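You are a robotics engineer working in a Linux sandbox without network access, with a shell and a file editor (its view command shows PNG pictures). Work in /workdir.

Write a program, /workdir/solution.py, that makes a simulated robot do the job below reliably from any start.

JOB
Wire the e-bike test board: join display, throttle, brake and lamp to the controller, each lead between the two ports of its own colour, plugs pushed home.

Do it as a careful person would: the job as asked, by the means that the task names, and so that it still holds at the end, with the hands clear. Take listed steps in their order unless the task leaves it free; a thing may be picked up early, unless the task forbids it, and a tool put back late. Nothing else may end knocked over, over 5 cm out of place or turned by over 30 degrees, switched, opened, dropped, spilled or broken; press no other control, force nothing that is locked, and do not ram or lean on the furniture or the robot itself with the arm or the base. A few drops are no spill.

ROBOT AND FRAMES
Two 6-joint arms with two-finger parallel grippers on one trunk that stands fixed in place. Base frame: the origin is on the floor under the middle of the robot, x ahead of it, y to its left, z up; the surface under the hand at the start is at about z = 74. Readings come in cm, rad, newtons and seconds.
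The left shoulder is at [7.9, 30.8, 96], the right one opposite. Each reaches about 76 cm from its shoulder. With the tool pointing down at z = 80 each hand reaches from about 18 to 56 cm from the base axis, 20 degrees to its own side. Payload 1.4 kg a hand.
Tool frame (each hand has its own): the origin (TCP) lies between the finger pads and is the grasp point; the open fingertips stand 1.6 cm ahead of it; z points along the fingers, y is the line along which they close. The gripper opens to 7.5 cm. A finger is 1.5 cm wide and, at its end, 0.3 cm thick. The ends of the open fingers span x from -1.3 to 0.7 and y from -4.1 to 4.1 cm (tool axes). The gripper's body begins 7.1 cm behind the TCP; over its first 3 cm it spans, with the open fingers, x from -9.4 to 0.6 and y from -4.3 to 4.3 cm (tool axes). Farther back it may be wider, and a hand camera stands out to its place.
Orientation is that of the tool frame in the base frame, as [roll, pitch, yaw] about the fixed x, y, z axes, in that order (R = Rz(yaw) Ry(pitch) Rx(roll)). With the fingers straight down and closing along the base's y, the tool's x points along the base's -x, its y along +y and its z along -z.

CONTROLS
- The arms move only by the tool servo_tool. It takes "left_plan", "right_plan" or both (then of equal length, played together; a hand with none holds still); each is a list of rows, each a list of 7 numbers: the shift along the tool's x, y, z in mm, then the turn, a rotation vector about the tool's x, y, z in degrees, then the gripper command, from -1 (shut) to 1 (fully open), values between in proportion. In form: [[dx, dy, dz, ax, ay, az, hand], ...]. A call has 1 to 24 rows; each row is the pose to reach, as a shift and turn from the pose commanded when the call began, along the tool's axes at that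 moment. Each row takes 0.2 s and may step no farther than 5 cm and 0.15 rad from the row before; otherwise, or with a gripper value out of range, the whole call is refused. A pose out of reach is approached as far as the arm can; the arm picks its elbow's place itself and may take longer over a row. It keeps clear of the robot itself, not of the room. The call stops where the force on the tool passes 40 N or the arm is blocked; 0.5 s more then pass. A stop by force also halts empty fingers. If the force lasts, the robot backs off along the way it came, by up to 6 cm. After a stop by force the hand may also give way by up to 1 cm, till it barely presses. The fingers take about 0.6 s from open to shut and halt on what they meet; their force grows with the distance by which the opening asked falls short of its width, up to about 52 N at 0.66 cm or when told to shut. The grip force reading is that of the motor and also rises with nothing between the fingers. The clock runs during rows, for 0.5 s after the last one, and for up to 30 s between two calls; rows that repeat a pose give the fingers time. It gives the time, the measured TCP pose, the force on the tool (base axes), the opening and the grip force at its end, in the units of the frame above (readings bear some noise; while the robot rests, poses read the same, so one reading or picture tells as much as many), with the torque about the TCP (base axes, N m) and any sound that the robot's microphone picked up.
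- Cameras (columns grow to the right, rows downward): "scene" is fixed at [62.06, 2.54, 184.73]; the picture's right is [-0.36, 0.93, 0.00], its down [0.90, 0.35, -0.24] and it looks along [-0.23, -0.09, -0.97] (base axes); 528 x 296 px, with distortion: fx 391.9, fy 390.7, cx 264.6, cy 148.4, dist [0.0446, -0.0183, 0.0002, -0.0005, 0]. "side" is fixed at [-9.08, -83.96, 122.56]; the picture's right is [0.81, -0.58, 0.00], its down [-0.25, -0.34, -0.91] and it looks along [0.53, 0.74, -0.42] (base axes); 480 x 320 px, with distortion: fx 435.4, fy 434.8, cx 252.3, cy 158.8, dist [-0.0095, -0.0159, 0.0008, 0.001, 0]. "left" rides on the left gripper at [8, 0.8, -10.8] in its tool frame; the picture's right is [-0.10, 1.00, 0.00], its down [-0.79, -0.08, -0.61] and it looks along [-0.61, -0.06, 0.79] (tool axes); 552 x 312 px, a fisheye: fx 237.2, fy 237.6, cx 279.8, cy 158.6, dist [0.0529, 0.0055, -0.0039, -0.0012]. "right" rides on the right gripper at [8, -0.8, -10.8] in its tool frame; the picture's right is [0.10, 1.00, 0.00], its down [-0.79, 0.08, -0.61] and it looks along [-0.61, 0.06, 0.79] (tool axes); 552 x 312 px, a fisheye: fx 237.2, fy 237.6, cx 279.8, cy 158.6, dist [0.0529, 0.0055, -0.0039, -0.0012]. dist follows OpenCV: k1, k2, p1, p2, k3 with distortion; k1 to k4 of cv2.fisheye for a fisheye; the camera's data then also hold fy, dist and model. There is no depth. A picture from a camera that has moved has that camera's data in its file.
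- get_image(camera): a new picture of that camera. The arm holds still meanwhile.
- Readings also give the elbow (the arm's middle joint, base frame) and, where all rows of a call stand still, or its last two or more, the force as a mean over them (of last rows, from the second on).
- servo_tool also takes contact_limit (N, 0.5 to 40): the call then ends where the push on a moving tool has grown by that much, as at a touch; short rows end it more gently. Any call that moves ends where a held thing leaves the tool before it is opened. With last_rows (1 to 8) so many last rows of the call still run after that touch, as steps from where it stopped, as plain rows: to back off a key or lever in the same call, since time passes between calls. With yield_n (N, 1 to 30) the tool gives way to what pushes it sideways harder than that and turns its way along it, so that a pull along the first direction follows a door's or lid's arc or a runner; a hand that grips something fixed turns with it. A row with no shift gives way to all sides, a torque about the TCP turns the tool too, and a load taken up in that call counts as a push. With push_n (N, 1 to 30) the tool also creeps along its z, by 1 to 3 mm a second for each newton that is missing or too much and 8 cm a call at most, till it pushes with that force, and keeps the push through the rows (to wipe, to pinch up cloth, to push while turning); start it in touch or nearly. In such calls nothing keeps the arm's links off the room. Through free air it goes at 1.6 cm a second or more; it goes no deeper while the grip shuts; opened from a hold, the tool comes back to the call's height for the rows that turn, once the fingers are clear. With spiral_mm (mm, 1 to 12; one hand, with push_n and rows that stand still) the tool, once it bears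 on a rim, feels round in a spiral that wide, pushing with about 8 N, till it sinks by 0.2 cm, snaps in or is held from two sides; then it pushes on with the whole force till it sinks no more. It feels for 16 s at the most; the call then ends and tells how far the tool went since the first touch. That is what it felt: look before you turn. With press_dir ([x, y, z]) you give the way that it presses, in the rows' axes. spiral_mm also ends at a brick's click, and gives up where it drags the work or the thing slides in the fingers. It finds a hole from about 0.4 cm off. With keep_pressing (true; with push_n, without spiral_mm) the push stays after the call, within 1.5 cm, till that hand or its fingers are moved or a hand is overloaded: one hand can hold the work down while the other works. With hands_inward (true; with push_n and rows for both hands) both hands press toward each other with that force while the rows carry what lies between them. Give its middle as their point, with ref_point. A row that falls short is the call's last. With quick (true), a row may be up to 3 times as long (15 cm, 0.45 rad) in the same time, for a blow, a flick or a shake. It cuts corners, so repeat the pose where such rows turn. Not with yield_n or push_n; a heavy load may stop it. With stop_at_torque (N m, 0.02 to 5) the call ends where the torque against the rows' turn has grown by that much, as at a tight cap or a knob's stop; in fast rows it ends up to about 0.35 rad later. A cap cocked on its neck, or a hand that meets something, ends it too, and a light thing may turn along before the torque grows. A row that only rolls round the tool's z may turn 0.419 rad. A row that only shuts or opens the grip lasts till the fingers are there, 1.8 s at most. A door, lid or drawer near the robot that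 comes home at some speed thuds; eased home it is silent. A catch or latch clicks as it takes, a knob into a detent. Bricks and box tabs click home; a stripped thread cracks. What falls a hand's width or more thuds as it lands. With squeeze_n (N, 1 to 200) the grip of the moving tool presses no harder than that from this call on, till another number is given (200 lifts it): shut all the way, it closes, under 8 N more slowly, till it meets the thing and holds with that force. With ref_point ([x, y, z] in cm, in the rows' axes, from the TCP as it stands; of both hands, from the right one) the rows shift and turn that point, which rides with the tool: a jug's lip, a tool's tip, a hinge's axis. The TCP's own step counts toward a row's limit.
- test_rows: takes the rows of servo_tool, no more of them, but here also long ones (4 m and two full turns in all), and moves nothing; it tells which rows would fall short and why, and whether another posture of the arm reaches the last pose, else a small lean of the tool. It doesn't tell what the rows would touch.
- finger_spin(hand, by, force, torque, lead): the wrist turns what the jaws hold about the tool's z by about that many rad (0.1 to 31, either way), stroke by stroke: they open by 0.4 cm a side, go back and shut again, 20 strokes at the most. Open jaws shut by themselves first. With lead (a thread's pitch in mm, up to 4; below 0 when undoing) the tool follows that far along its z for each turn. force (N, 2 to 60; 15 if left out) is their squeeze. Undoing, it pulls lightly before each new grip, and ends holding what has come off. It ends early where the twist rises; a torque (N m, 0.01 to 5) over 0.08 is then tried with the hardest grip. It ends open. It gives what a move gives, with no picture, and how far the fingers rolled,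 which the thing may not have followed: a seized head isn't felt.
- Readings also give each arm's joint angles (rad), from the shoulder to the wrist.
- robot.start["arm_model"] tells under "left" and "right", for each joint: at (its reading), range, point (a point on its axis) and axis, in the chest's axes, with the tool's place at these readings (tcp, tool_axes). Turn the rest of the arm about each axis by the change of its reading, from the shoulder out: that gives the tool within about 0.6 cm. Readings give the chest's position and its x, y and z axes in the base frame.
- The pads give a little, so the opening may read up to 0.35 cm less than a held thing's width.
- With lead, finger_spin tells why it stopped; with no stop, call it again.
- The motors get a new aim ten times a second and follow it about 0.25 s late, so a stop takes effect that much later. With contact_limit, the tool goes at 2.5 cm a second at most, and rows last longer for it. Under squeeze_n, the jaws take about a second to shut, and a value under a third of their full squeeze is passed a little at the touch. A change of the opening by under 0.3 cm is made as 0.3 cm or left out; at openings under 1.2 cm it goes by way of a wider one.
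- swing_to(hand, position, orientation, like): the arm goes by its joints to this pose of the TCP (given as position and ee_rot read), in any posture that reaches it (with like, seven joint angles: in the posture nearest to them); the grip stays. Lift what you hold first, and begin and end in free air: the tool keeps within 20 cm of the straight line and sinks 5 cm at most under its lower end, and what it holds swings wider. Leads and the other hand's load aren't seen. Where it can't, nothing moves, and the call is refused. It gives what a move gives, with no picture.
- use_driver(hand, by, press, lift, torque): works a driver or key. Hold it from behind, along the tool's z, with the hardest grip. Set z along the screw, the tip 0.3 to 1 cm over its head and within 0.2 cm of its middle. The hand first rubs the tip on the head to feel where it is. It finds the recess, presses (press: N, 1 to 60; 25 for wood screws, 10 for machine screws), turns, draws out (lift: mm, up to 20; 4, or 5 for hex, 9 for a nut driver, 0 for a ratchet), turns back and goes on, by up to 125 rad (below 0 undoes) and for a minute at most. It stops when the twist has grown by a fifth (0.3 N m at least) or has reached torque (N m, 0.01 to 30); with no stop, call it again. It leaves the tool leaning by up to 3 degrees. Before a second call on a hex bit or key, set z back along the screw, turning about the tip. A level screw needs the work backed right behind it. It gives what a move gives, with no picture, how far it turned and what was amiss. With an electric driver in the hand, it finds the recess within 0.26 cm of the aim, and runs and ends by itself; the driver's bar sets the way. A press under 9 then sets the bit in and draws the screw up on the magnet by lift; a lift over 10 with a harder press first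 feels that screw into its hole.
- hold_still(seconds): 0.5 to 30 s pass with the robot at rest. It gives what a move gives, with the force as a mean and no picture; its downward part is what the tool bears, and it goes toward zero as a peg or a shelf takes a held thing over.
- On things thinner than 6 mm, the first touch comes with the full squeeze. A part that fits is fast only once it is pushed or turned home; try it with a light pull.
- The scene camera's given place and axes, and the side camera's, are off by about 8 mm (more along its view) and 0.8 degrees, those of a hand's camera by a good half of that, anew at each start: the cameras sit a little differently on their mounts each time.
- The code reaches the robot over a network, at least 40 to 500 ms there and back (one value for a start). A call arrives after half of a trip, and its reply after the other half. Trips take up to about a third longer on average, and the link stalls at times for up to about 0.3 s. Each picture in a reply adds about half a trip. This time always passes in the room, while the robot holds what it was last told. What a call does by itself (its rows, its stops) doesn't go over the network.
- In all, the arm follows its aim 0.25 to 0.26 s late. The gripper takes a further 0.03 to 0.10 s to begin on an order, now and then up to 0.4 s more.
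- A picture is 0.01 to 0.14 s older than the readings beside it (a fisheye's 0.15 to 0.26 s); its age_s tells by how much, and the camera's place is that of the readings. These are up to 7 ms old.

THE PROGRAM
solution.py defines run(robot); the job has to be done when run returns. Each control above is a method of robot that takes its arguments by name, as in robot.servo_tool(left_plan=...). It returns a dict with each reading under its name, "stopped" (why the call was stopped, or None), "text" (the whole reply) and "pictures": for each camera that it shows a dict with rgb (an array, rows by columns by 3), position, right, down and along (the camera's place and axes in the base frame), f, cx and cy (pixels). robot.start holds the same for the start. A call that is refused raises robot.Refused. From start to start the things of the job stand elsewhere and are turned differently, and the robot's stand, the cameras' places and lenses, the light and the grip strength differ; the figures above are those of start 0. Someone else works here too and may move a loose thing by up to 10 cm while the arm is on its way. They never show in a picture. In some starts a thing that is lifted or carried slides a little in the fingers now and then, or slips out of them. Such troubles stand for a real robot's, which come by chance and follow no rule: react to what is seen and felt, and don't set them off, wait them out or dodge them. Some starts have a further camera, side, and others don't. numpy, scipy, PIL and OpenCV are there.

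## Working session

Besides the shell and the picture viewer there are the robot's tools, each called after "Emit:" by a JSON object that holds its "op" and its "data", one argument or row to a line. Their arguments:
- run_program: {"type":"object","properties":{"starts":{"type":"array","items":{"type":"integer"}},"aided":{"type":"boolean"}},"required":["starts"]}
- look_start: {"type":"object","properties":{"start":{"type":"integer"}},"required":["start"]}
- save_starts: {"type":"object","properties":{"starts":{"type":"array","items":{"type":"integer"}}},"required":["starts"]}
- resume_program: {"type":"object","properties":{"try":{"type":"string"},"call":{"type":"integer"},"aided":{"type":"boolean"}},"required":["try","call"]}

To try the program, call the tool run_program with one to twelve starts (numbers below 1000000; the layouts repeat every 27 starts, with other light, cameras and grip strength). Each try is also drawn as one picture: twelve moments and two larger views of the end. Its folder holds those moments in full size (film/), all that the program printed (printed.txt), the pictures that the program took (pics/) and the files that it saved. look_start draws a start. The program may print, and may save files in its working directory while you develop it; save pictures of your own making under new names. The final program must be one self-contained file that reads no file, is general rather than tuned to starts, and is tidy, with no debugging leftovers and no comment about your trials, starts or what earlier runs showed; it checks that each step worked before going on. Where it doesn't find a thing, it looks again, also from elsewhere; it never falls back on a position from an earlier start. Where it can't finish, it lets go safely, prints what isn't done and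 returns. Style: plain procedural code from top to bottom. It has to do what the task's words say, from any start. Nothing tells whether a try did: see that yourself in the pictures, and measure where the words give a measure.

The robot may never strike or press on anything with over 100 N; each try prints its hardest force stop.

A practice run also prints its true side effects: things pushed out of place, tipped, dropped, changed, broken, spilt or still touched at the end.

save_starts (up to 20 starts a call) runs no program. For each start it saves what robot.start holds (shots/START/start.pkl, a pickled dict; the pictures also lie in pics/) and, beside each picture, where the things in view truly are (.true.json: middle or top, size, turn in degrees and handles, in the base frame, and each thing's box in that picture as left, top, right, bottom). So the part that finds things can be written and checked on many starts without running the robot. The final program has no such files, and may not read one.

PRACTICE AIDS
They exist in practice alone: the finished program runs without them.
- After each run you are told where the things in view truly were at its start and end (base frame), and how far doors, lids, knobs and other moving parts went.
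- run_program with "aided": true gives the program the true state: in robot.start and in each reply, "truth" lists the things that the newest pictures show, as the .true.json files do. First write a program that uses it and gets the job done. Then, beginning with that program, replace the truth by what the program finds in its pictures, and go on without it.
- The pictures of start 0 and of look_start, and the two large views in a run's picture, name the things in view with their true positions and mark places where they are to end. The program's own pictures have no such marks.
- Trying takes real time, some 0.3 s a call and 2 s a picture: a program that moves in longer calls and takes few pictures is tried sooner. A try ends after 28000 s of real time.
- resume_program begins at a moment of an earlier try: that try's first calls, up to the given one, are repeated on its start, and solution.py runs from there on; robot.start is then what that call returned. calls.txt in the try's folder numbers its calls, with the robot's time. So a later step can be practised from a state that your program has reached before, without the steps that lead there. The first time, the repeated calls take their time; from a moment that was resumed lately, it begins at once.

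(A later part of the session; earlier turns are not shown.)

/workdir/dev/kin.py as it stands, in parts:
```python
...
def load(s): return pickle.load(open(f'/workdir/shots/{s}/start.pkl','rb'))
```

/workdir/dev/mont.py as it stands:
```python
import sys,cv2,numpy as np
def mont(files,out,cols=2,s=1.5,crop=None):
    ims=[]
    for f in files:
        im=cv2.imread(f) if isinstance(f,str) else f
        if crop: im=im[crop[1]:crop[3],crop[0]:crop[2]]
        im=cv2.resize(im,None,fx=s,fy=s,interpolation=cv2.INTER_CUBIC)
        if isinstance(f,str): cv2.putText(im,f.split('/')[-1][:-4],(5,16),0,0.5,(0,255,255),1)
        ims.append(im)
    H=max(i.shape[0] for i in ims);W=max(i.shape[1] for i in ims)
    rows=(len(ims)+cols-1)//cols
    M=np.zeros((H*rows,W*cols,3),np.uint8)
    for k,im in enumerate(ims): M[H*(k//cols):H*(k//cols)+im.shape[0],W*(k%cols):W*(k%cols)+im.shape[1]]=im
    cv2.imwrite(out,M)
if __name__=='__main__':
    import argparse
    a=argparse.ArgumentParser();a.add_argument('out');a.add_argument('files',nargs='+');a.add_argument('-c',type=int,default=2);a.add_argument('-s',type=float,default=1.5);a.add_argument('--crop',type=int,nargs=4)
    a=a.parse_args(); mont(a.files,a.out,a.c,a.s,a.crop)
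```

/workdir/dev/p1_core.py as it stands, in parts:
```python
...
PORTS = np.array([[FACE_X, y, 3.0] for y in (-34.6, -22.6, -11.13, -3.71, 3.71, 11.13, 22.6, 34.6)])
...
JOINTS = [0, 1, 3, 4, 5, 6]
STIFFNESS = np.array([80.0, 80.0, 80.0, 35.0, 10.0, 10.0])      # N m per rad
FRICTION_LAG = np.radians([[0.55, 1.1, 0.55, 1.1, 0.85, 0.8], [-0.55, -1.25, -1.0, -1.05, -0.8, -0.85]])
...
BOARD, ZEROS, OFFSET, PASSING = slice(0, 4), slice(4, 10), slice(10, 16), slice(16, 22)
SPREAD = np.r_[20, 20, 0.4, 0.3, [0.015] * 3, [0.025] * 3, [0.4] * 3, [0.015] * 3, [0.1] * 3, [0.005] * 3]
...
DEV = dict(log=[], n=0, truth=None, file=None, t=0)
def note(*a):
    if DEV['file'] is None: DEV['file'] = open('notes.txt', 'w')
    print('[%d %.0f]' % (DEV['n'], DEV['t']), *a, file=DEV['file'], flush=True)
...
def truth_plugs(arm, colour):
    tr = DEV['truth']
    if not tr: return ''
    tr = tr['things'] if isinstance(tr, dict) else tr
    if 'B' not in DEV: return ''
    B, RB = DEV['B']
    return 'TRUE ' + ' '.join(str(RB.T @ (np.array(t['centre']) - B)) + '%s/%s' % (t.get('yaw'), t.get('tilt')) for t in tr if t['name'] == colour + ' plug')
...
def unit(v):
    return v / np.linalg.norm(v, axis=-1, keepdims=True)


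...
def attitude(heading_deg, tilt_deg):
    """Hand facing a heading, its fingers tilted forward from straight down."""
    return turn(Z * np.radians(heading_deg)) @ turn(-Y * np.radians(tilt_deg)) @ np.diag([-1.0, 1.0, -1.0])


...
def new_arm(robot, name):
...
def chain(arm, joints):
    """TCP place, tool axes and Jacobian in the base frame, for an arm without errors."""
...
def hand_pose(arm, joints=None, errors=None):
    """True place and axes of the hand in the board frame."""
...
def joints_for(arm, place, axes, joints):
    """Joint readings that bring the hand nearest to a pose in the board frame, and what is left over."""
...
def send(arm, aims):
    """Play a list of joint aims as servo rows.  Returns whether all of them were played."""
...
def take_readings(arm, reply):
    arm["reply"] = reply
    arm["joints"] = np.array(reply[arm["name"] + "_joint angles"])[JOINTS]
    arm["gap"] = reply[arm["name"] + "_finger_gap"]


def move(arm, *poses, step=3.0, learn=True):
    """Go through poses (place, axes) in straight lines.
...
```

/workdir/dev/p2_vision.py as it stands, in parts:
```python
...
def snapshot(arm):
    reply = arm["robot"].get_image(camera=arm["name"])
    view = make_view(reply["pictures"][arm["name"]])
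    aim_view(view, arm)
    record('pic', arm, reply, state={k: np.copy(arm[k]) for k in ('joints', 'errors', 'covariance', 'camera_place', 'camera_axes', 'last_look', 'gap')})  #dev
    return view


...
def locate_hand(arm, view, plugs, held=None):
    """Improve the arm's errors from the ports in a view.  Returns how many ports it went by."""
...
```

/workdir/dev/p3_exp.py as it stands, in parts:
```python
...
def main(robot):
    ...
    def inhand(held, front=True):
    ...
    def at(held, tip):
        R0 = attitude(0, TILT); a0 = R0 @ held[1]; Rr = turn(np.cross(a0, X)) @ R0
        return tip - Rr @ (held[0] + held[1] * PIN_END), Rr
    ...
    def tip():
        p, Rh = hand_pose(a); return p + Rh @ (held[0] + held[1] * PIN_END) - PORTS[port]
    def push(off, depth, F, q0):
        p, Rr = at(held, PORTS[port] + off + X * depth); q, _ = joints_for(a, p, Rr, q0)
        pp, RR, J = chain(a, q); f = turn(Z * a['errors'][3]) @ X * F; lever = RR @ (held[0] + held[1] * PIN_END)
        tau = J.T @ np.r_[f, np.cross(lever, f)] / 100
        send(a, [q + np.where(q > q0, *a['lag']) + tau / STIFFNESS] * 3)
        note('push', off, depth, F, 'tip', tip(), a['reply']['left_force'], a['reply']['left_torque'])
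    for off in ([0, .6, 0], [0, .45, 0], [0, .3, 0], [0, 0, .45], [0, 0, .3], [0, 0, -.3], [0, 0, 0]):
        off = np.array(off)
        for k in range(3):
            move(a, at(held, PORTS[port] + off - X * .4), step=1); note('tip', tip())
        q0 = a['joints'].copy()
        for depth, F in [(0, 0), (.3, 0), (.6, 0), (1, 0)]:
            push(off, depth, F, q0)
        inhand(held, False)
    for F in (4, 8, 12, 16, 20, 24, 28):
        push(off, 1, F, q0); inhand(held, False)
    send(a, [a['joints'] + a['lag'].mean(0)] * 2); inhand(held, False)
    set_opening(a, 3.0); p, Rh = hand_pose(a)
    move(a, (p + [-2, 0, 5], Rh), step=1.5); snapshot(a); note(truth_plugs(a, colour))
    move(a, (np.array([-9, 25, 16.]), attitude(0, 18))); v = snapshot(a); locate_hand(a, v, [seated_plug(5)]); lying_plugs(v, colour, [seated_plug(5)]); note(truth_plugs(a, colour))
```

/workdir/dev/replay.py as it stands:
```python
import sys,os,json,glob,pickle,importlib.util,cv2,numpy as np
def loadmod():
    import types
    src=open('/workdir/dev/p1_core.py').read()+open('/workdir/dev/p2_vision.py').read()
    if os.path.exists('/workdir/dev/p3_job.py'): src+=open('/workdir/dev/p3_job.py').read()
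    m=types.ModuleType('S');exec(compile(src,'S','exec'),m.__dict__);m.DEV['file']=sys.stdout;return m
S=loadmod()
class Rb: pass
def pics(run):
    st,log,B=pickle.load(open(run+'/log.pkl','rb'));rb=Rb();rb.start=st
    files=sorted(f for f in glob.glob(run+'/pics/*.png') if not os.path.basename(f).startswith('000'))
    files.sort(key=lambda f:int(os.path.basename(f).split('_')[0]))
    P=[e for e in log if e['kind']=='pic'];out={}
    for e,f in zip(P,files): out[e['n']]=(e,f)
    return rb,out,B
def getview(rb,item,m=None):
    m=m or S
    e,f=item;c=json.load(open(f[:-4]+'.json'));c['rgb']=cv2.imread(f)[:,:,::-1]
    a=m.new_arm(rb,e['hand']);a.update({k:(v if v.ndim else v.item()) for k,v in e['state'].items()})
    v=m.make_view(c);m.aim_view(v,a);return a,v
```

View /workdir/v/a.png

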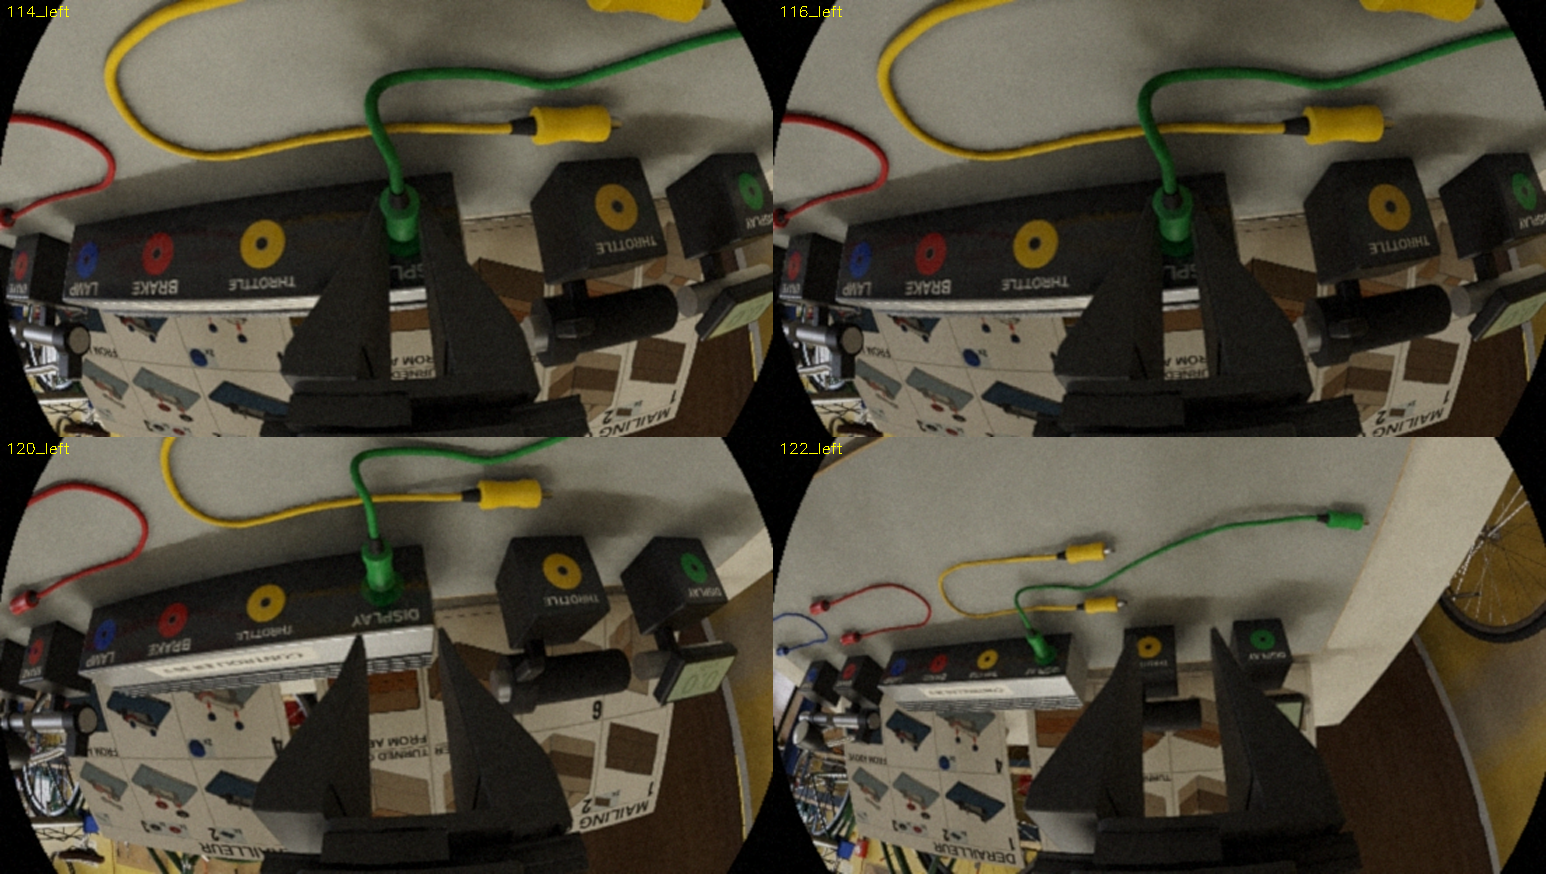

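```bash
cd /workdir/dev; cat > /tmp/t.py <<'E'
import sys; sys.path.insert(0,'/workdir/dev')
from replay import *
st,log,B=pickle.load(open('/workdir/runs/007_start12/log.pkl','rb'));rb=Rb();rb.start=st
a=S.new_arm(rb,'left')
for e in log:
    if e['kind']=='move' and 66<e['n']<98:
        r=e['r'];q=np.array(r['left_joint angles'])[S.JOINTS];p,R,J=S.chain(a,q)
        W=np.r_[r['left_force'],np.array(r['left_torque'])*100];tau=-J.T@W/100
        print(e['n'],np.degrees(e['aim']-q),tau,tau/(e['aim']-q),r['left_force'])
print(np.degrees(a['limits']))
E
python3 /tmp/t.py
cat > /workdir/solution.py <<'E'
import numpy as np
def run(robot):
    def show(r):
        print([l for l in r['text'].split('\n') if not l.startswith(('right','chest','left_elbow','left_joint','left_finger'))])
        t=robot.get_image(camera='left')['truth'];t=t['things'] if isinstance(t,dict) else t
        print('  ',[(x['centre'],x.get('yaw'),x.get('tilt')) for x in t if x['name']=='green plug'][:1])
    for F in (15,20,25,30):
        show(robot.servo_tool(left_plan=[[0,0,0,0,0,0,-1]]*15,push_n=F,press_dir=[-.78,0,.62]))
E
```

```text
67 [-0.95  2.61 -1.16  0.32 -1.01 -0.75] [-0.25  1.88 -1.27 -0.95 -0.28  0.04] [  14.85   41.39   63.01 -168.98   15.91   -2.97] [-8.8, 3.6, 7.8]
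68 [-1.08  2.78 -1.04 -0.73 -1.03 -0.79] [-0.21  2.23 -1.43 -1.13 -0.35  0.02] [11.41 46.04 79.18 89.27 19.6  -1.73] [-10.1, 4.2, 9.2]
69 [-1.03  2.89 -1.04 -1.31 -0.64 -0.71] [-0.77  2.67 -1.32 -1.18 -0.18  0.03] [43.12 52.95 72.8  51.6  15.93 -2.59] [-11.3, 3.4, 10.6]
70 [-1.11  3.03 -1.33 -1.81 -0.42 -0.64] [-1.12  2.21 -1.78 -1.39  0.01 -0.03] [57.68 41.74 76.78 43.92 -1.95  2.74] [-12.2, 2.9, 9.6]
72 [-0.18 -0.32 -0.09  0.75  0.53  0.09] [-0.12 -0.38  0.04  0.06  0.09  0.05] [ 38.11  68.82 -23.49   4.68   9.69  31.02] [0.9, -0.6, -1.3]
73 [-0.2  -0.32 -0.17  1.12  0.56 -0.06] [ 0.34 -0.66 -0.    0.05  0.02  0.02] [-97.31 118.86   1.59   2.31   2.05 -19.76] [2.0, 0.0, -2.1]
74 [-0.11 -0.41 -0.18  1.15  0.58 -0.07] [-0.38 -0.94 -0.01  0.07  0.26 -0.02] [205.75 130.53   2.05   3.63  25.58  17.82] [1.7, -1.8, -3.0]
75 [-0.47  1.88 -1.29  1.8  -0.21 -0.89] [-0.66  0.55 -1.4  -0.86  0.09 -0.06] [ 80.98  16.72  62.45 -27.26 -23.8    4.02] [-6.7, 1.4, 3.6]
76 [-0.71  1.94 -1.05  0.47 -0.23 -0.81] [-1.01  0.9  -1.56 -1.02  0.14 -0.07] [  81.34   26.56   84.73 -125.36  -34.12    4.75] [-8.4, 1.3, 5.0]
77 [-0.95  2.29 -1.17 -0.12 -0.36 -0.91] [-0.7   1.21 -1.4  -0.99 -0.01 -0.01] [ 42.12  30.35  68.87 472.62   1.62   0.52] [-8.2, 2.1, 5.8]
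78 [-1.15  2.49 -1.17 -1.2  -0.42 -0.78] [-1.28  1.28 -2.13 -1.47  0.14  0.  ] [ 63.92  29.5  104.31  70.   -18.71  -0.32] [-11.4, 2.2, 7.0]
80 [-1.52  1.9  -1.21 -3.74  1.27 -0.75] [-1.8   1.07 -2.52 -1.74  0.35  0.03] [ 67.93  32.17 119.4   26.59  15.91  -2.06] [-12.7, 1.6, 6.9]
82 [-2.04  1.46 -2.08 -5.23  3.1  -0.72] [-2.3  -0.66 -4.07 -2.43  0.64 -0.  ] [ 64.34 -25.88 112.24  26.58  11.9    0.39] [-14.4, 1.1, 3.3]
84 [-2.49  0.97 -2.82 -6.71  4.91 -0.59] [-2.84 -0.75 -4.18 -2.51  0.9  -0.  ] [ 65.34 -43.99  85.04  21.4   10.54   0.27] [-15.1, 0.2, 3.2]
86 [-2.98  0.38 -3.23 -8.7   6.38 -0.71] [-3.43 -2.07 -5.27 -3.    1.23 -0.02] [  65.96 -312.93   93.48   19.77   11.03    1.88] [-16.3, -0.7, 0.4]
88 [ -3.52  -0.23  -3.92 -10.36   8.05  -0.7 ] [-4.25 -2.57 -5.72 -3.25  1.62 -0.08] [ 69.08 634.55  83.77  17.96  11.53   6.67] [-17.5, -2.2, -0.5]
90 [ -4.    -0.56  -4.71 -11.83   9.85  -0.71] [-5.11 -3.43 -6.57 -3.61  1.97 -0.08] [ 73.19 351.74  79.91  17.48  11.48   6.58] [-19.3, -3.4, -2.3]
92 [ -4.55  -1.21  -5.2  -13.86  11.5   -0.73] [-5.38 -5.09 -8.02 -4.25  2.19 -0.02] [ 67.84 241.27  88.28  17.57  10.92   1.83] [-20.5, -3.4, -5.7]
94 [-0.65 -0.26 -0.16 -0.21  1.19 -0.23] [-0.56 -0.07 -0.67 -0.37  0.15  0.03] [ 49.61  15.06 242.16 102.3    7.02  -7.45] [-2.7, 0.0, 0.5]
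96 [-0.42 -0.26 -0.04 -0.21  0.96 -0.12] [ 0.05 -0.67 -0.93 -0.42  0.06  0.03] [  -6.36  148.07 1240.96  117.34    3.41  -15.2 ] [-1.5, 1.0, -1.1]
97 [ 0.05  0.58  0.13 -0.61 -0.37 -0.13] [-0.49  0.42  0.26  0.03  0.19 -0.04] [-532.33   40.96  112.59   -2.69  -29.15   16.93] [-0.8, -0.9, 1.2]
[[-148.  -88.    2.  -88.    2. -118.]
 [ 173.  118.  175.   88.  178.  118.]]
```

Emit:
{"op": "resume_program", "data": {
  "try": "007_start12",
  "call": 85,
  "aided": true
}}

```text
start 12: the program ran to its end; ended at 137 s after 8 calls; force stops 1, the hardest at 40 N; side effects: eb green lead a is still touched; eb board is still touched; picture: runs/008_start12/film.png
truly, at the start (base frame, cm): green lead middle [40.0, 30.2, 75.5]; green plug middle [43.4, 40.6, 75.9], turned -1.0 degrees; green plug middle [36.9, 40.6, 75.9], turned -1.0 degrees; yellow lead middle [39.7, 7.7, 75.5]; yellow plug middle [43.1, 18.1, 75.9], turned -1.0 degrees; yellow plug middle [36.6, 18.2, 75.9], turned -1.0 degrees; red lead middle [39.5, -8.3, 75.5]; red plug middle [42.7, -18.7, 75.9], turned 179.0 degrees; red plug middle [36.2, -18.6, 75.9], turned 179.0 degrees; blue lead middle [39.3, -30.7, 75.5]; blue plug middle [42.4, -41.2, 75.9], turned 179.0 degrees; blue plug middle [35.9, -41.1, 75.9], turned 179.0 degrees; e-bike test board middle [38.9, -0.2, 81.9], turned -91.0 degrees; carton leaflet middle [68.9, 23.0, 87.3], turned -90.0 degrees; derailleur leaflet middle [68.9, -23.0, 87.3], turned -90.0 degrees
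truly, at the end (base frame, cm): green lead middle [38.4, 22.4, 76.1]; green plug middle [45.6, 10.9, 78.2], turned -94.0 degrees; green plug middle [34.8, 40.1, 75.9], turned 176.0 degrees; yellow lead middle [39.7, 7.7, 75.5]; yellow plug middle [43.1, 18.1, 75.9], turned -1.0 degrees; yellow plug middle [36.6, 18.2, 75.9], turned -1.0 degrees; red lead middle [39.5, -8.3, 75.5]; red plug middle [42.7, -18.7, 75.9], turned 179.0 degrees; red plug middle [36.2, -18.6, 75.9], turned 179.0 degrees; blue lead middle [39.3, -30.7, 75.5]; blue plug middle [42.4, -41.2, 75.9], turned 179.0 degrees; blue plug middle [35.9, -41.1, 75.9], turned 179.0 degrees; e-bike test board middle [38.9, -0.2, 81.9], turned -91.0 degrees; carton leaflet middle [68.9, 23.0, 87.3], turned -90.0 degrees; derailleur leaflet middle [68.9, -23.0, 87.3], turned -90.0 degrees
['time_s: 126.1', 'left_position: [44.7, 10.9, 79.58]', 'left_ee_rot: [3.124, 0.574, 3.075]', 'left_force: [-20.8, 0.5, 7.2]', 'left_mean force: [-19.13, 0.3, 6.45]', 'left_torque: [0.02, -0.25, 0.03]', "left joints allow a turn about the tool's z of: [2.443, -1.571]"]
   [([45.4, 10.8, 78.3], -93.0, 88)]
['time_s: 130.3', 'left_position: [45.11, 10.98, 79.2]', 'left_ee_rot: [3.116, 0.482, 3.061]', 'left_force: [-26.0, 0.4, 10.1]', 'left_mean force: [-23.59, 0.58, 9.4]', 'left_torque: [-0.03, -0.25, 0.16]', "left joints allow a turn about the tool's z of: [2.443, -1.745]"]
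   [([45.5, 10.9, 78.0], -91.0, 95)]
['time_s: 134.4', 'left_position: [45.47, 11.07, 79.33]', 'left_ee_rot: [3.105, 0.363, 3.033]', 'left_force: [-30.2, 1.5, 16.0]', 'left_mean force: [-28.82, 0.92, 13.34]', 'left_torque: [0.03, -0.3, 0.06]', "left joints allow a turn about the tool's z of: [2.443, -1.745]"]
   [([45.6, 10.9, 78.2], -95.0, 90)]
['time_s: 136.5', 'left_position: [45.13, 10.75, 79.43]', 'left_ee_rot: [3.107, 0.311, 3.044]', 'left_force: [1.4, -2.7, 3.8]', 'left_mean force: [-32.9, 1.63, 14.43]', 'left_torque: [0.09, -0.39, 0.02]', "left joints allow a turn about the tool's z of: [2.443, -1.745]", 'stops so far: 1, the hardest at 40 N', 'stopped in row 5 (left hand): the force on the tool passed its limit at 40 N (the readings are from after the stop); the commanded pose is now the measured one']
   [([45.6, 10.9, 78.2], -94.0, 89)]
```

```bash
cd /workdir/dev; python3 - <<'E'
import pickle,numpy as np
st,log,B=pickle.load(open('/workdir/runs/007_start12/log.pkl','rb'))
aim=[e for e in log if e['n']==84][0]['aim']
m=st['arm_model']
src=open('p1_core.py').read()+'''
def run(robot):
    print(list(robot.start.keys()))
    class Fake: pass
    f=Fake(); f.start=dict(robot.start); f.start['arm_model']=%r; f.start['chest position']=%r
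    a=new_arm(f,'left'); a['robot']=robot; a['aim']=np.array(%r); a['opening']=0; base=a['aim'].copy(); take_readings(a,robot.start)
    out=[]
    for j,d in [(0,0),(0,1.5),(0,-1.5),(1,1.5),(1,-1.5),(2,1.5),(2,-1.5),(3,3),(3,-3),(3,-6),(4,4),(4,-4),(5,4),(5,-4),(0,0)]:
        aim=base.copy(); aim[j]+=np.radians(d); send(a,[aim]*7); r=a['reply']
        p,R,J=chain(a,a['joints']); W=np.r_[r.get('left_mean force',r['left_force']),np.array(r['left_torque'])*100]
        note(j,d,np.degrees(aim-a['joints']),-J.T@W/100,W)
        out.append(np.r_[aim-a['joints'],-J.T@W/100])
    out=np.array(out)
    for j in range(6): note(j,np.polyfit(out[:,j],out[:,6+j],1))
''' % ({k:{kk:np.array(vv).tolist() for kk,vv in v.items()} if isinstance(v,dict) else v for k,v in m.items()},list(st['chest position']),aim.tolist())
open('../solution.py','w').write(src)
E
ls ../runs/008_start12/pics; python3 mont.py ../v/a.png $(ls ../runs/008_start12/pics/*_left.png | tail -4) -c 2 -s 3 --crop 160 80 420 260
```

```text
106_left.json
106_left.png
109_left.json
109_left.png
111_left.json
111_left.png
114_left.json
114_left.png
116_left.json
116_left.png
```

Emit:
{"op": "resume_program", "data": {
  "try": "007_start12",
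  "call": 85
}}

```text
start 12: the program ran to its end; ended at 156 s after 15 calls; force stops 0; side effects: eb green lead a is still touched; picture: runs/009_start12/film.png
truly, at the start (base frame, cm): green lead middle [40.0, 30.2, 75.5]; green plug middle [43.4, 40.6, 75.9], turned -1.0 degrees; green plug middle [36.9, 40.6, 75.9], turned -1.0 degrees; yellow lead middle [39.7, 7.7, 75.5]; yellow plug middle [43.1, 18.1, 75.9], turned -1.0 degrees; yellow plug middle [36.6, 18.2, 75.9], turned -1.0 degrees; red lead middle [39.5, -8.3, 75.5]; red plug middle [42.7, -18.7, 75.9], turned 179.0 degrees; red plug middle [36.2, -18.6, 75.9], turned 179.0 degrees; blue lead middle [39.3, -30.7, 75.5]; blue plug middle [42.4, -41.2, 75.9], turned 179.0 degrees; blue plug middle [35.9, -41.1, 75.9], turned 179.0 degrees; e-bike test board middle [38.9, -0.2, 81.9], turned -91.0 degrees; carton leaflet middle [68.9, 23.0, 87.3], turned -90.0 degrees; derailleur leaflet middle [68.9, -23.0, 87.3], turned -90.0 degrees
truly, at the end (base frame, cm): green lead middle [38.2, 22.2, 76.0]; green plug middle [45.4, 10.9, 78.1], turned -93.0 degrees; green plug middle [34.8, 40.0, 75.9], turned 176.0 degrees; yellow lead middle [39.7, 7.7, 75.5]; yellow plug middle [43.1, 18.1, 75.9], turned -1.0 degrees; yellow plug middle [36.6, 18.2, 75.9], turned -1.0 degrees; red lead middle [39.5, -8.3, 75.5]; red plug middle [42.7, -18.7, 75.9], turned 179.0 degrees; red plug middle [36.2, -18.6, 75.9], turned 179.0 degrees; blue lead middle [39.3, -30.7, 75.5]; blue plug middle [42.4, -41.2, 75.9], turned 179.0 degrees; blue plug middle [35.9, -41.1, 75.9], turned 179.0 degrees; e-bike test board middle [38.9, -0.2, 81.9], turned -91.0 degrees; carton leaflet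 middle [68.9, 23.0, 87.3], turned -90.0 degrees; derailleur leaflet middle [68.9, -23.0, 87.3], turned -90.0 degrees
['stopped', 'text', 'time_s', 'left_position', 'left_ee_rot', 'left_force', 'left_torque', 'left_finger_gap', 'left_finger_force', 'left_joint angles', 'left_elbow', 'right_position', 'right_ee_rot', 'right_force', 'right_torque', 'right_finger_gap', 'right_finger_force', 'right_joint angles', 'right_elbow', 'chest position', 'chest axes', 'taken', 'pictures', 'arm_model']
```

```bash
cd /workdir; cat $(ls -d runs/* | tail -1)/notes.txt | cut -c1-220
```

```text
[1 124] 0 0 [-2.38  0.86 -2.7  -6.82  4.96 -0.59] [-3.09 -0.69 -4.21 -2.54  0.98  0.02] [-15.57  -0.12   3.46   1.   -14.    -6.  ]
[2 127] 0 1.5 [-1.05  0.86 -2.59 -6.88  4.91 -0.71] [-1.36 -0.59 -4.1  -2.48  0.51  0.04] [-13.42   3.3    3.61 -19.    -3.    -4.  ]
[3 129] 0 -1.5 [-3.36  0.86 -2.53 -6.88  5.88 -0.59] [-4.11  0.2  -3.53 -2.25  1.34 -0.1 ] [-16.54  -2.34   5.36  -1.   -20.    -5.  ]
[4 131] 1 1.5 [-1.98  2.24 -2.53 -7.    6.   -0.59] [-2.4   0.92 -3.66 -2.47  0.76  0.01] [-16.56   2.15   7.97 -18.   -16.    -6.  ]
[5 133] 1 -1.5 [-1.98 -0.53 -2.3  -7.22  6.   -0.59] [-2.61 -1.57 -3.96 -2.23  1.   -0.02] [-12.17  -0.5    0.17  -6.    -2.    -8.  ]
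[6 135] 2 1.5 [-1.98  0.86 -0.92 -7.22  6.   -0.59] [-2.85  0.35 -1.35 -1.02  1.03 -0.06] [ -8.16  -3.08   3.33   3.     9.   -10.  ]
[7 138] 2 -1.5 [-1.98  0.74 -3.4  -7.8   6.   -0.59] [-2.89 -1.64 -4.81 -2.8   1.04 -0.03] [-15.11   0.06   1.21  -2.    -2.    -1.  ]
[8 140] 3 3 [-1.98  0.69 -1.9  -5.03  6.   -0.59] [-2.87 -0.28 -2.53 -1.56  1.   -0.06] [-10.79  -1.94   2.51  -1.    -9.    -6.  ]
[9 142] 3 -3 [ -1.86   0.69  -1.9  -10.8    6.    -0.59] [-2.99 -0.03 -2.68 -1.83  1.05 -0.09] [-11.79  -1.9    3.96   4.    12.     0.  ]
[10 144] 3 -6 [ -1.98   0.69  -1.9  -13.63   6.    -0.59] [-3.08  0.63 -2.44 -1.83  1.02  0.01] [-12.44  -1.57   5.91   8.    13.    -8.  ]
[11 146] 4 4 [-1.98  0.69 -1.9  -7.8   9.77 -0.59] [-3.41  0.68 -1.66 -1.25  1.38 -0.06] [-10.42  -3.05   4.68 -17.    10.   -24.  ]
[12 149] 4 -4 [-1.75  0.69 -1.9  -7.68  2.57 -0.54] [-2.49  0.83 -2.29 -1.58  0.7  -0.13] [-12.29  -0.57   5.69  -1.   -24.     9.  ]
[13 151] 5 4 [-1.75  0.69 -1.9  -7.8   6.28  1.06] [-2.49  0.25 -2.53 -1.68  0.88  0.08] [-11.32  -0.35   4.31  -5.    -6.   -17.  ]
[14 153] 5 -4 [-1.86  0.69 -1.9  -7.63  6.51 -1.5 ] [-3.05 -0.09 -2.24 -1.52  1.14 -0.16] [-10.34  -2.75   3.11  -1.    13.    -2.  ]
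[15 156] 0 0 [-1.75  0.57 -1.9  -7.63  6.4   0.9 ] [-2.52  0.02 -2.64 -1.73  0.89  0.09] [-11.18  -0.53   3.81  -2.    -2.   -19.  ]
[15 156] 0 [62.73 -0.65]
[15 156] 1 [46.   -0.67]
[15 156] 2 [95.03  0.58]
[15 156] 3 [-1.23 -2.09]
[15 156] 4 [5.9  0.37]
[15 156] 5 [4.88 0.01]
```

View /workdir/v/a.png

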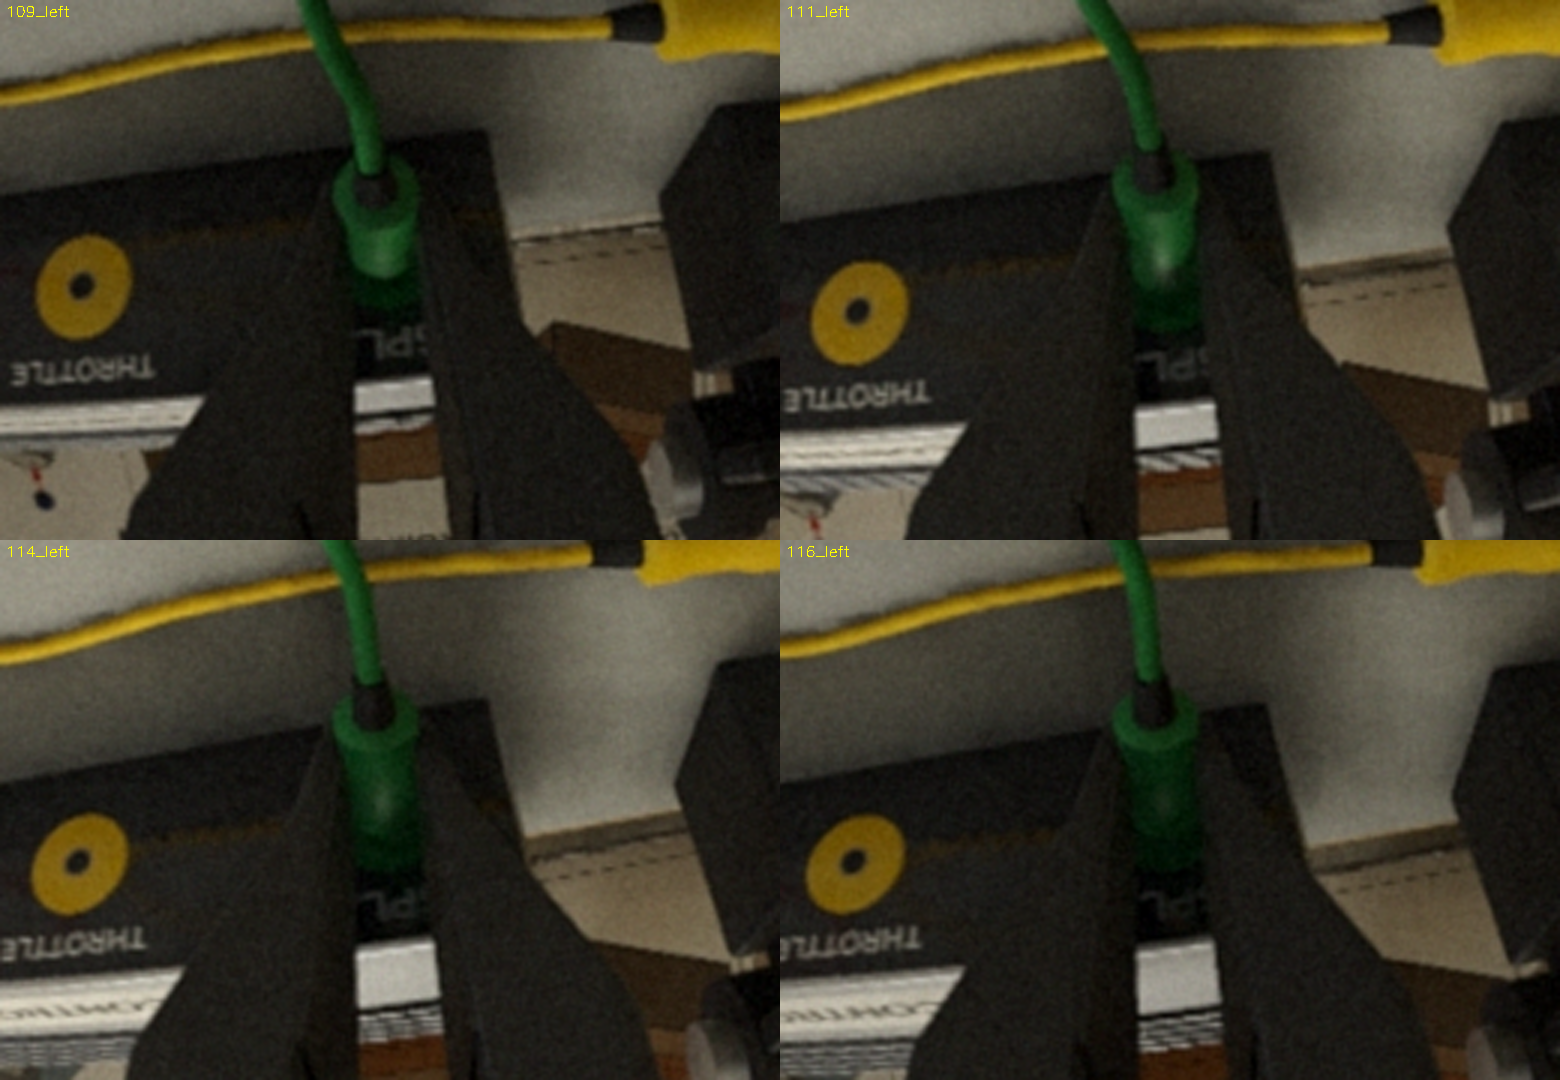

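```bash
cd /workdir/dev; cat > /tmp/t.py <<'E'
import sys,io; sys.path.insert(0,'/workdir/dev')
from replay import *
S.DEV['file']=io.StringIO()
run='/workdir/runs/007_start12'
rb,P,B=pics(run);st,log,B=pickle.load(open(run+'/log.pkl','rb'))
aims={e['n']:e['aim'] for e in log if e['kind']=='move'}
a0,_=getview(rb,P[31]);E0=a0['errors'].copy()
held=(np.array([-.55,-.05,1.1]),S.unit(np.array([-.78,0,.62])))
D=[]
for n in (23,31,39,47,55,63,71,79,81,83,85,87,89,91,93,95):
    a,v=getview(rb,P[n])
    if n==95: a['errors']=E0.copy()
    for k in range(2):
        a['covariance']=np.diag(np.r_[[1e-5]*16,[1]*3,[.05]*3]**2);a['last_look']=a['joints'];c=S.locate_hand(a,v,[],held)
    p,R=S.hand_pose(a);a['errors']=E0.copy();q,_=S.joints_for(a,p,R,a['joints'])
    print(n,c,np.degrees(aims[n-1]-a['joints']),np.degrees(q-a['joints']),p+R@(held[0]+2.5*held[1])-S.PORTS[5],R@held[1])
    D.append(np.r_[aims[n-1]-a['joints'],q-a['joints']])
D=np.array(D)
for j in range(6): print(j,np.polyfit(D[:,j],D[:,6+j],1))
E
python3 /tmp/t.py
```

```text
23 6 [ 0.01  0.38 -0.7  -0.08  0.37  0.25] [-0.01  0.   -0.04  0.06 -0.02 -0.  ] [-1.73  0.15 -0.13] [ 1.   -0.01 -0.01]
31 6 [-0.76  1.31 -1.99 -1.    0.24 -0.69] [ 0.21 -0.11 -0.2   0.44 -0.03  0.19] [-0.36  0.57 -0.81] [ 1.   -0.02 -0.05]
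39 6 [-0.77  1.07 -1.76 -1.32  0.18 -0.91] [ 0.19 -0.07 -0.18  0.45 -0.04  0.17] [-0.35  0.64 -1.06] [ 1.   -0.02 -0.05]
47 6 [-0.79  1.16 -1.65 -1.52  0.28 -0.85] [ 0.24 -0.06 -0.24  0.53 -0.04  0.14] [-0.36  0.39 -0.96] [ 1.   -0.02 -0.06]
55 6 [-0.89  1.88 -1.67 -1.57 -0.02 -0.76] [ 0.29 -0.13 -0.25  0.58 -0.03  0.22] [-0.21  0.03  0.09] [ 1.   -0.02 -0.04]
63 6 [-1.04  2.02 -1.39 -1.71 -0.29 -0.6 ] [ 0.25 -0.09 -0.51  1.02 -0.07  0.24] [-0.15  0.02  0.08] [ 1.   -0.02 -0.04]
71 6 [-1.11  3.03 -1.33 -1.81 -0.42 -0.64] [ 0.31 -0.19 -0.35  0.82  0.01  0.26] [-0.09  0.03 -0.21] [ 1.   -0.02 -0.04]
79 6 [-1.15  2.49 -1.17 -1.2  -0.42 -0.78] [ 0.35 -0.24 -0.1   0.32  0.11  0.2 ] [-0.09  0.03 -0.23] [ 1.   -0.02 -0.04]
81 6 [-1.52  1.9  -1.21 -3.74  1.27 -0.75] [ 0.34 -0.14 -0.37  0.89 -0.24  0.2 ] [-0.09  0.03 -0.24] [ 1.   -0.02 -0.06]
83 6 [-2.04  1.46 -2.08 -5.23  3.1  -0.72] [ 0.44 -0.1  -0.18  0.6  -0.16  0.18] [-0.08  0.03 -0.24] [ 1.   -0.02 -0.06]
85 6 [-2.49  0.97 -2.82 -6.71  4.91 -0.59] [ 0.46 -0.01 -0.24  0.73 -0.21  0.31] [-0.03  0.03 -0.24] [ 1.   -0.02 -0.06]
87 6 [-2.98  0.38 -3.23 -8.7   6.38 -0.71] [ 0.53  0.04 -0.22  0.85 -0.42  0.31] [-0.02  0.04 -0.23] [ 1.   -0.02 -0.07]
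89 6 [ -3.52  -0.23  -3.92 -10.36   8.05  -0.7 ] [ 0.67 -0.06  0.06  0.48 -0.31  0.3 ] [ 0.    0.04 -0.23] [ 1.   -0.02 -0.07]
91 6 [ -4.    -0.56  -4.71 -11.83   9.85  -0.71] [ 0.68  0.08 -0.08  0.79 -0.5   0.32] [ 0.02  0.04 -0.22] [ 1.   -0.02 -0.08]
93 6 [ -4.55  -1.21  -5.2  -13.86  11.5   -0.73] [ 0.76  0.06 -0.07  0.68 -0.59  0.29] [ 0.03  0.05 -0.21] [ 1.   -0.02 -0.08]
95 6 [-0.65 -0.26 -0.16 -0.21  1.19 -0.23] [ 0.22 -0.02 -0.18  0.26  0.03  0.06] [ 0.04  0.05 -0.22] [ 1.   -0.02 -0.08]
0 [-0.15  0.  ]
1 [-0.07  0.  ]
2 [-0.04 -0.01]
3 [-0.02  0.01]
4 [-0.05 -0.  ]
5 [-0.21  0.  ]
```

```bash
cd /workdir/dev; sed -i 's/80.0, 80.0, 80.0, 35.0, 10.0, 10.0/80.0, 80.0, 80.0, 10.0, 10.0, 10.0/' p1_core.py; python3 - <<'E'
s=open('p3_exp.py').read()
i=s.index("    for off in ([0, .6, 0]");j=s.index("    send(a, [a['joints'] + a['lag'].mean(0)] * 2)")
s=s[:i]+'''    off = np.array([0, 0, .45])
    for k in range(3):
        move(a, at(held, PORTS[port] + off - X * .8), step=1); note('tip', tip())
    q0 = a['joints'].copy()
    for depth in np.arange(-.4, 1.1, .25):
        push(off, depth, 0, q0)
    inhand(held, False)
    off = tip() * [0, 1, 1]
    for F in (3, 6, 9, 12, 15, 18, 21, 24, 27, 30):
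        push(off, tip()[0] + .1, F, q0); a['covariance'][PASSING, PASSING] += np.diag(SPREAD[PASSING] ** 2); inhand(held, False)
'''+s[j:]
s=s.replace("    send(a, [a['joints'] + a['lag'].mean(0)] * 2); inhand(held, False)","    for F in (20, 10): push(off, tip()[0], F, q0); inhand(held, False)\n    send(a, [a['joints'] + a['lag'].mean(0)] * 2); inhand(held, False)")
s=s.replace("snapshot(a); note(truth_plugs(a, colour))\n","snapshot(a); note(truth_plugs(a, colour)); move(a, (PORTS[port] + [-1, 4, 6], attitude(0, 0))); snapshot(a);  move(a, (PORTS[port] + [-2, 4, 6], attitude(-50, 0))); snapshot(a)\n")
open('p3_exp.py','w').write(s)
E
cat p1_core.py p2_vision.py p3_exp.py > ../solution.py
```

```text
(no output)
```

Emit:
{"op": "run_program", "data": {
  "starts": [12],
  "aided": true
}}

```text
start 12: the program ran to its end; ended at 95 s after 68 calls; force stops 0; side effects: carton leaflet was pushed out of place; picture: runs/010_start12/film.png
truly, at the start (base frame, cm): green lead middle [40.0, 30.2, 75.5]; green plug middle [43.4, 40.6, 75.9], turned -1.0 degrees; green plug middle [36.9, 40.6, 75.9], turned -1.0 degrees; yellow lead middle [39.7, 7.7, 75.5]; yellow plug middle [43.1, 18.1, 75.9], turned -1.0 degrees; yellow plug middle [36.6, 18.2, 75.9], turned -1.0 degrees; red lead middle [39.5, -8.3, 75.5]; red plug middle [42.7, -18.7, 75.9], turned 179.0 degrees; red plug middle [36.2, -18.6, 75.9], turned 179.0 degrees; blue lead middle [39.3, -30.7, 75.5]; blue plug middle [42.4, -41.2, 75.9], turned 179.0 degrees; blue plug middle [35.9, -41.1, 75.9], turned 179.0 degrees; e-bike test board middle [38.9, -0.2, 81.9], turned -91.0 degrees; carton leaflet middle [68.9, 23.0, 87.3], turned -90.0 degrees; derailleur leaflet middle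 [68.9, -23.0, 87.3], turned -90.0 degrees
truly, at the end (base frame, cm): green lead middle [46.5, 22.8, 76.1]; green plug middle [53.2, 11.1, 78.3], turned -95.0 degrees; green plug middle [41.4, 40.3, 75.9], turned -170.0 degrees; yellow lead middle [47.1, 8.9, 75.5]; yellow plug middle [51.8, 18.8, 75.9], turned -7.0 degrees; yellow plug middle [45.3, 19.7, 75.9], turned -8.0 degrees; red lead middle [45.1, -6.9, 75.5]; red plug middle [46.9, -17.6, 75.9], turned 172.0 degrees; red plug middle [40.5, -16.8, 75.9], turned 173.0 degrees; blue lead middle [42.1, -29.2, 75.5]; blue plug middle [43.9, -39.9, 75.9], turned 172.0 degrees; blue plug middle [37.5, -39.1, 75.9], turned 172.0 degrees; e-bike test board middle [45.4, 1.1, 81.9], turned -98.0 degrees; carton leaflet middle [74.5, 21.6, 87.3], turned -98.0 degrees
```

```bash
cd /workdir; grep -v -e cand -e locate $(ls -d runs/* | tail -1)/notes.txt | tail -n +14 | sed 's/\[-4.[0-9 ]* 40.*//' | cut -c1-220
```

```text
[14 26] TRUE [ 4.02 40.9   0.7 ]-1.0/90 [-2.48 40.83  0.7 ]-1.0/90
[16 29] at grasp [-0.61 -0.07  1.02] tip z -0.09239271480833433 [0.2, 0.2, -1.2]
[17 31] gap 1.36 52.4
[18 31] held [-0.57 -0.05  1.06] [-0.78 -0.01  0.63] 61 plug [ 3.5  41.    0.69] [-0.    1.    0.02] tip [-5.05 32.47 -2.27] TRUE [ 3.92 40.9   0.7 ]-1.0/90 [-2.48 40.83  0.7 ]-1.0/90
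[21 38] held [-0.56 -0.05  1.07] [-0.79 -0.    0.61] 59 plug [ 2.95 11.25  5.01] [1.   0.01 0.01] tip [-3.    0.15  2.03] TRUE [ 3.27 11.19  5.  ]-90.0/89 
[23 41] held [-0.57 -0.06  1.06] [-0.79 -0.    0.61] 42 plug [ 4.1  11.14  2.95] [ 1.   -0.01 -0.01] tip [-1.85 -0.02 -0.07] TRUE [ 4.47 11.11  2.9 ]-91.0/88 
[24 43] tip [-0.78 -0.03  0.48]
[25 45] tip [-0.84 -0.17  0.5 ]
[26 46] tip [-0.81 -0.12  0.5 ]
[27 48] push [0.   0.   0.45] -0.4 0 tip [-0.63  0.18  0.23] [-4.5, 2.3, 1.5] [-0.05, -0.02, 0.11]
[28 49] push [0.   0.   0.45] -0.15000000000000002 0 tip [-0.31  0.04  0.33] [-5.6, 1.9, 1.4] [-0.05, -0.08, 0.12]
[29 50] push [0.   0.   0.45] 0.09999999999999998 0 tip [-0.24  0.02  0.29] [-6.5, 3.3, 1.8] [0.02, -0.03, 0.12]
[30 52] push [0.   0.   0.45] 0.35 0 tip [-0.21  0.1   0.27] [-7.2, 2.3, 2.2] [-0.04, -0.1, 0.08]
[31 53] push [0.   0.   0.45] 0.6 0 tip [-0.17  0.    0.28] [-8.6, 3.1, 4.3] [-0.1, -0.16, 0.04]
[32 54] push [0.   0.   0.45] 0.85 0 tip [-0.19  0.08  0.18] [-9.5, 2.1, 4.1] [-0.06, -0.16, 0.08]
[33 54] held [-0.6  -0.07  1.02] [-0.79 -0.    0.61] 44 plug [ 5.77 11.17  3.49] [ 1.   -0.01 -0.03] tip [-0.18  0.01  0.4 ] TRUE [ 6.07 11.13  3.3 ]-91.0/83 
[34 56] push [-0.    0.01  0.35] -0.0797061435676337 3 tip [ 0.02 -0.02  0.49] [-4.8, -1.7, 6.0] [0.02, -0.03, 0.02]
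[35 56] held [-0.61 -0.06  1.  ] [-0.79 -0.    0.61] 43 plug [ 5.87 11.17  3.48] [ 1.   -0.01 -0.02] tip [-0.08  0.01  0.42] TRUE [ 6.17 11.13  3.3 ]-91.0/83 
[36 58] push [-0.    0.01  0.35] 0.021216945106131396 6 tip [0.08 0.08 0.42] [-6.2, -0.6, 3.5] [-0.01, 0.11, -0.03]
[37 58] held [-0.6  -0.07  1.02] [-0.79 -0.    0.61] 44 plug [ 5.9  11.17  3.45] [ 1.   -0.01 -0.02] tip [-0.06  0.01  0.4 ] TRUE [ 6.27 11.13  3.3 ]-91.0/83 
[38 60] push [-0.    0.01  0.35] 0.04494772907913039 9 tip [0.   0.04 0.37] [-10.8, -1.8, 3.7] [0.07, 0.13, 0.06]
[39 60] held [-0.6  -0.07  1.02] [-0.79 -0.    0.61] 41 plug [ 5.9  11.17  3.45] [ 1.   -0.01 -0.02] tip [-0.05  0.01  0.39] TRUE [ 6.27 11.13  3.3 ]-91.0/83 
[40 62] push [-0.    0.01  0.35] 0.05393544730618452 12 tip [0.12 0.02 0.49] [-13.2, -1.3, 3.0] [0.11, 0.25, 0.01]
[41 62] held [-0.61 -0.07  1.01] [-0.79 -0.    0.61] 40 plug [ 5.92 11.18  3.45] [ 1.   -0.01 -0.02] tip [-0.03  0.01  0.4 ] TRUE [ 6.27 11.13  3.3 ]-91.0/83 
[42 64] push [-0.    0.01  0.35] 0.06783037818652318 15 tip [0.08 0.03 0.38] [-16.7, -0.8, 3.4] [0.07, 0.21, 0.03]
[43 64] held [-0.6  -0.07  1.02] [-0.79 -0.    0.61] 41 plug [ 5.94 11.18  3.43] [ 1.   -0.01 -0.02] tip [-0.01  0.01  0.38] TRUE [ 6.27 11.13  3.3 ]-91.0/84 
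[44 66] push [-0.    0.01  0.35] 0.09366401614231137 18 tip [0.11 0.12 0.38] [-18.7, -0.2, 1.5] [0.06, 0.3, -0.1]
[45 66] held [-0.61 -0.07  1.01] [-0.79 -0.    0.61] 45 plug [ 5.96 11.18  3.43] [ 1.   -0.01 -0.02] tip [0.01 0.02 0.39] TRUE [ 6.27 11.13  3.3 ]-91.0/84 
[46 67] push [-0.    0.01  0.35] 0.10855261334545077 21 tip [0.12 0.04 0.4 ] [-20.4, -1.0, 1.8] [0.01, 0.32, -0.11]
[47 67] held [-0.61 -0.07  1.01] [-0.79 -0.    0.61] 45 plug [ 5.97 11.17  3.43] [ 1.   -0.01 -0.01] tip [0.02 0.01 0.39] TRUE [ 6.37 11.13  3.3 ]-91.0/84 
[48 69] push [-0.    0.01  0.35] 0.12412475986265506 24 tip [2.11 0.11 0.42] [-15.8, 0.6, -7.7] [-0.09, 0.62, -0.22]
[49 69] held [-0.6  -0.07  1.02] [-0.79 -0.    0.61] 44 plug [ 8.19 11.28  3.43] [1.   0.02 0.06] tip [2.24 0.19 0.58] TRUE [ 8.47 11.25  3.2 ]-90.0/86 [-3.18 40.42  0.7 ]179.0/90
[50 71] push [-0.    0.01  0.35] 2.340484968167589 27 tip [4.44 0.33 0.59] [-20.4, 0.9, -7.5] [0.01, 0.41, -0.07]
[51 71] held [-0.61 -0.07  1.01] [-0.79 -0.    0.61] 39 plug [10.49 11.44  3.52] [1.   0.02 0.08] tip [4.53 0.37 0.73] TRUE [10.57 11.28  3.1 ]-89.0/87 [-1.68 40.54  0.7 ]-176.0/90
[52 73] push [-0.    0.01  0.35] 4.636104873109479 30 tip [8.08 0.48 1.06] [-20.8, 0.2, -9.8] [0.04, 0.33, -0.19]
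[53 73] held [-0.59 -0.04  1.03] [-0.79 -0.    0.61] 41 plug [14.14 11.59  3.86] [0.99 0.04 0.12] tip [8.17 0.57 1.19] TRUE [14.17 11.42  3.3 ]-90.0/83 [ 2.02 40.68  0.7 ]-171.0/90
[54 75] push [-0.    0.01  0.35] 8.173606794556356 20 tip [8.22 0.57 0.82] [-29.8, 6.5, 2.8] [-0.08, -0.1, -0.01]
[55 75] held [-0.6  -0.05  1.02] [-0.79 -0.    0.61] 40 plug [14.29 11.76  3.91] [1.   0.01 0.02] tip [8.34 0.66 0.96] TRUE [14.17 11.42  3.4 ]-91.0/79 [ 2.02 40.68  0.7 ]-171.0/90
[56 77] push [-0.    0.01  0.35] 8.345448824328638 10 tip [8.06 0.49 0.64] [-20.2, 2.6, 3.9] [-0.09, -0.15, 0.04]
[57 77] held [-0.59 -0.05  1.03] [-0.79 -0.    0.61] 43 plug [14.03 11.65  3.7 ] [ 1. -0. -0.] tip [8.08 0.52 0.69] TRUE [14.17 11.42  3.4 ]-92.0/79 [ 2.02 40.58  0.7 ]-171.0/90
[59 79] held [-0.58 -0.05  1.05] [-0.79 -0.    0.61] 40 plug [13.78 11.47  3.59] [ 1.   -0.01 -0.01] tip [7.83 0.33 0.56] TRUE [14.17 11.42  3.4 ]-92.0/79 [ 2.02 40.58  0.7 ]-170.0/90
[62 84] TRUE [14.16 11.52  3.1 ]-95.0/87 [ 2.02 40.58  0.7 ]-170.0/90
[68 94]   fit [ 2.09 40.26  0.6 ] 99.7 0.02 56
[68 94] TRUE [14.16 11.52  3.1 ]-95.0/87 [ 2.02 40.58  0.7 ]-170.0/90
```

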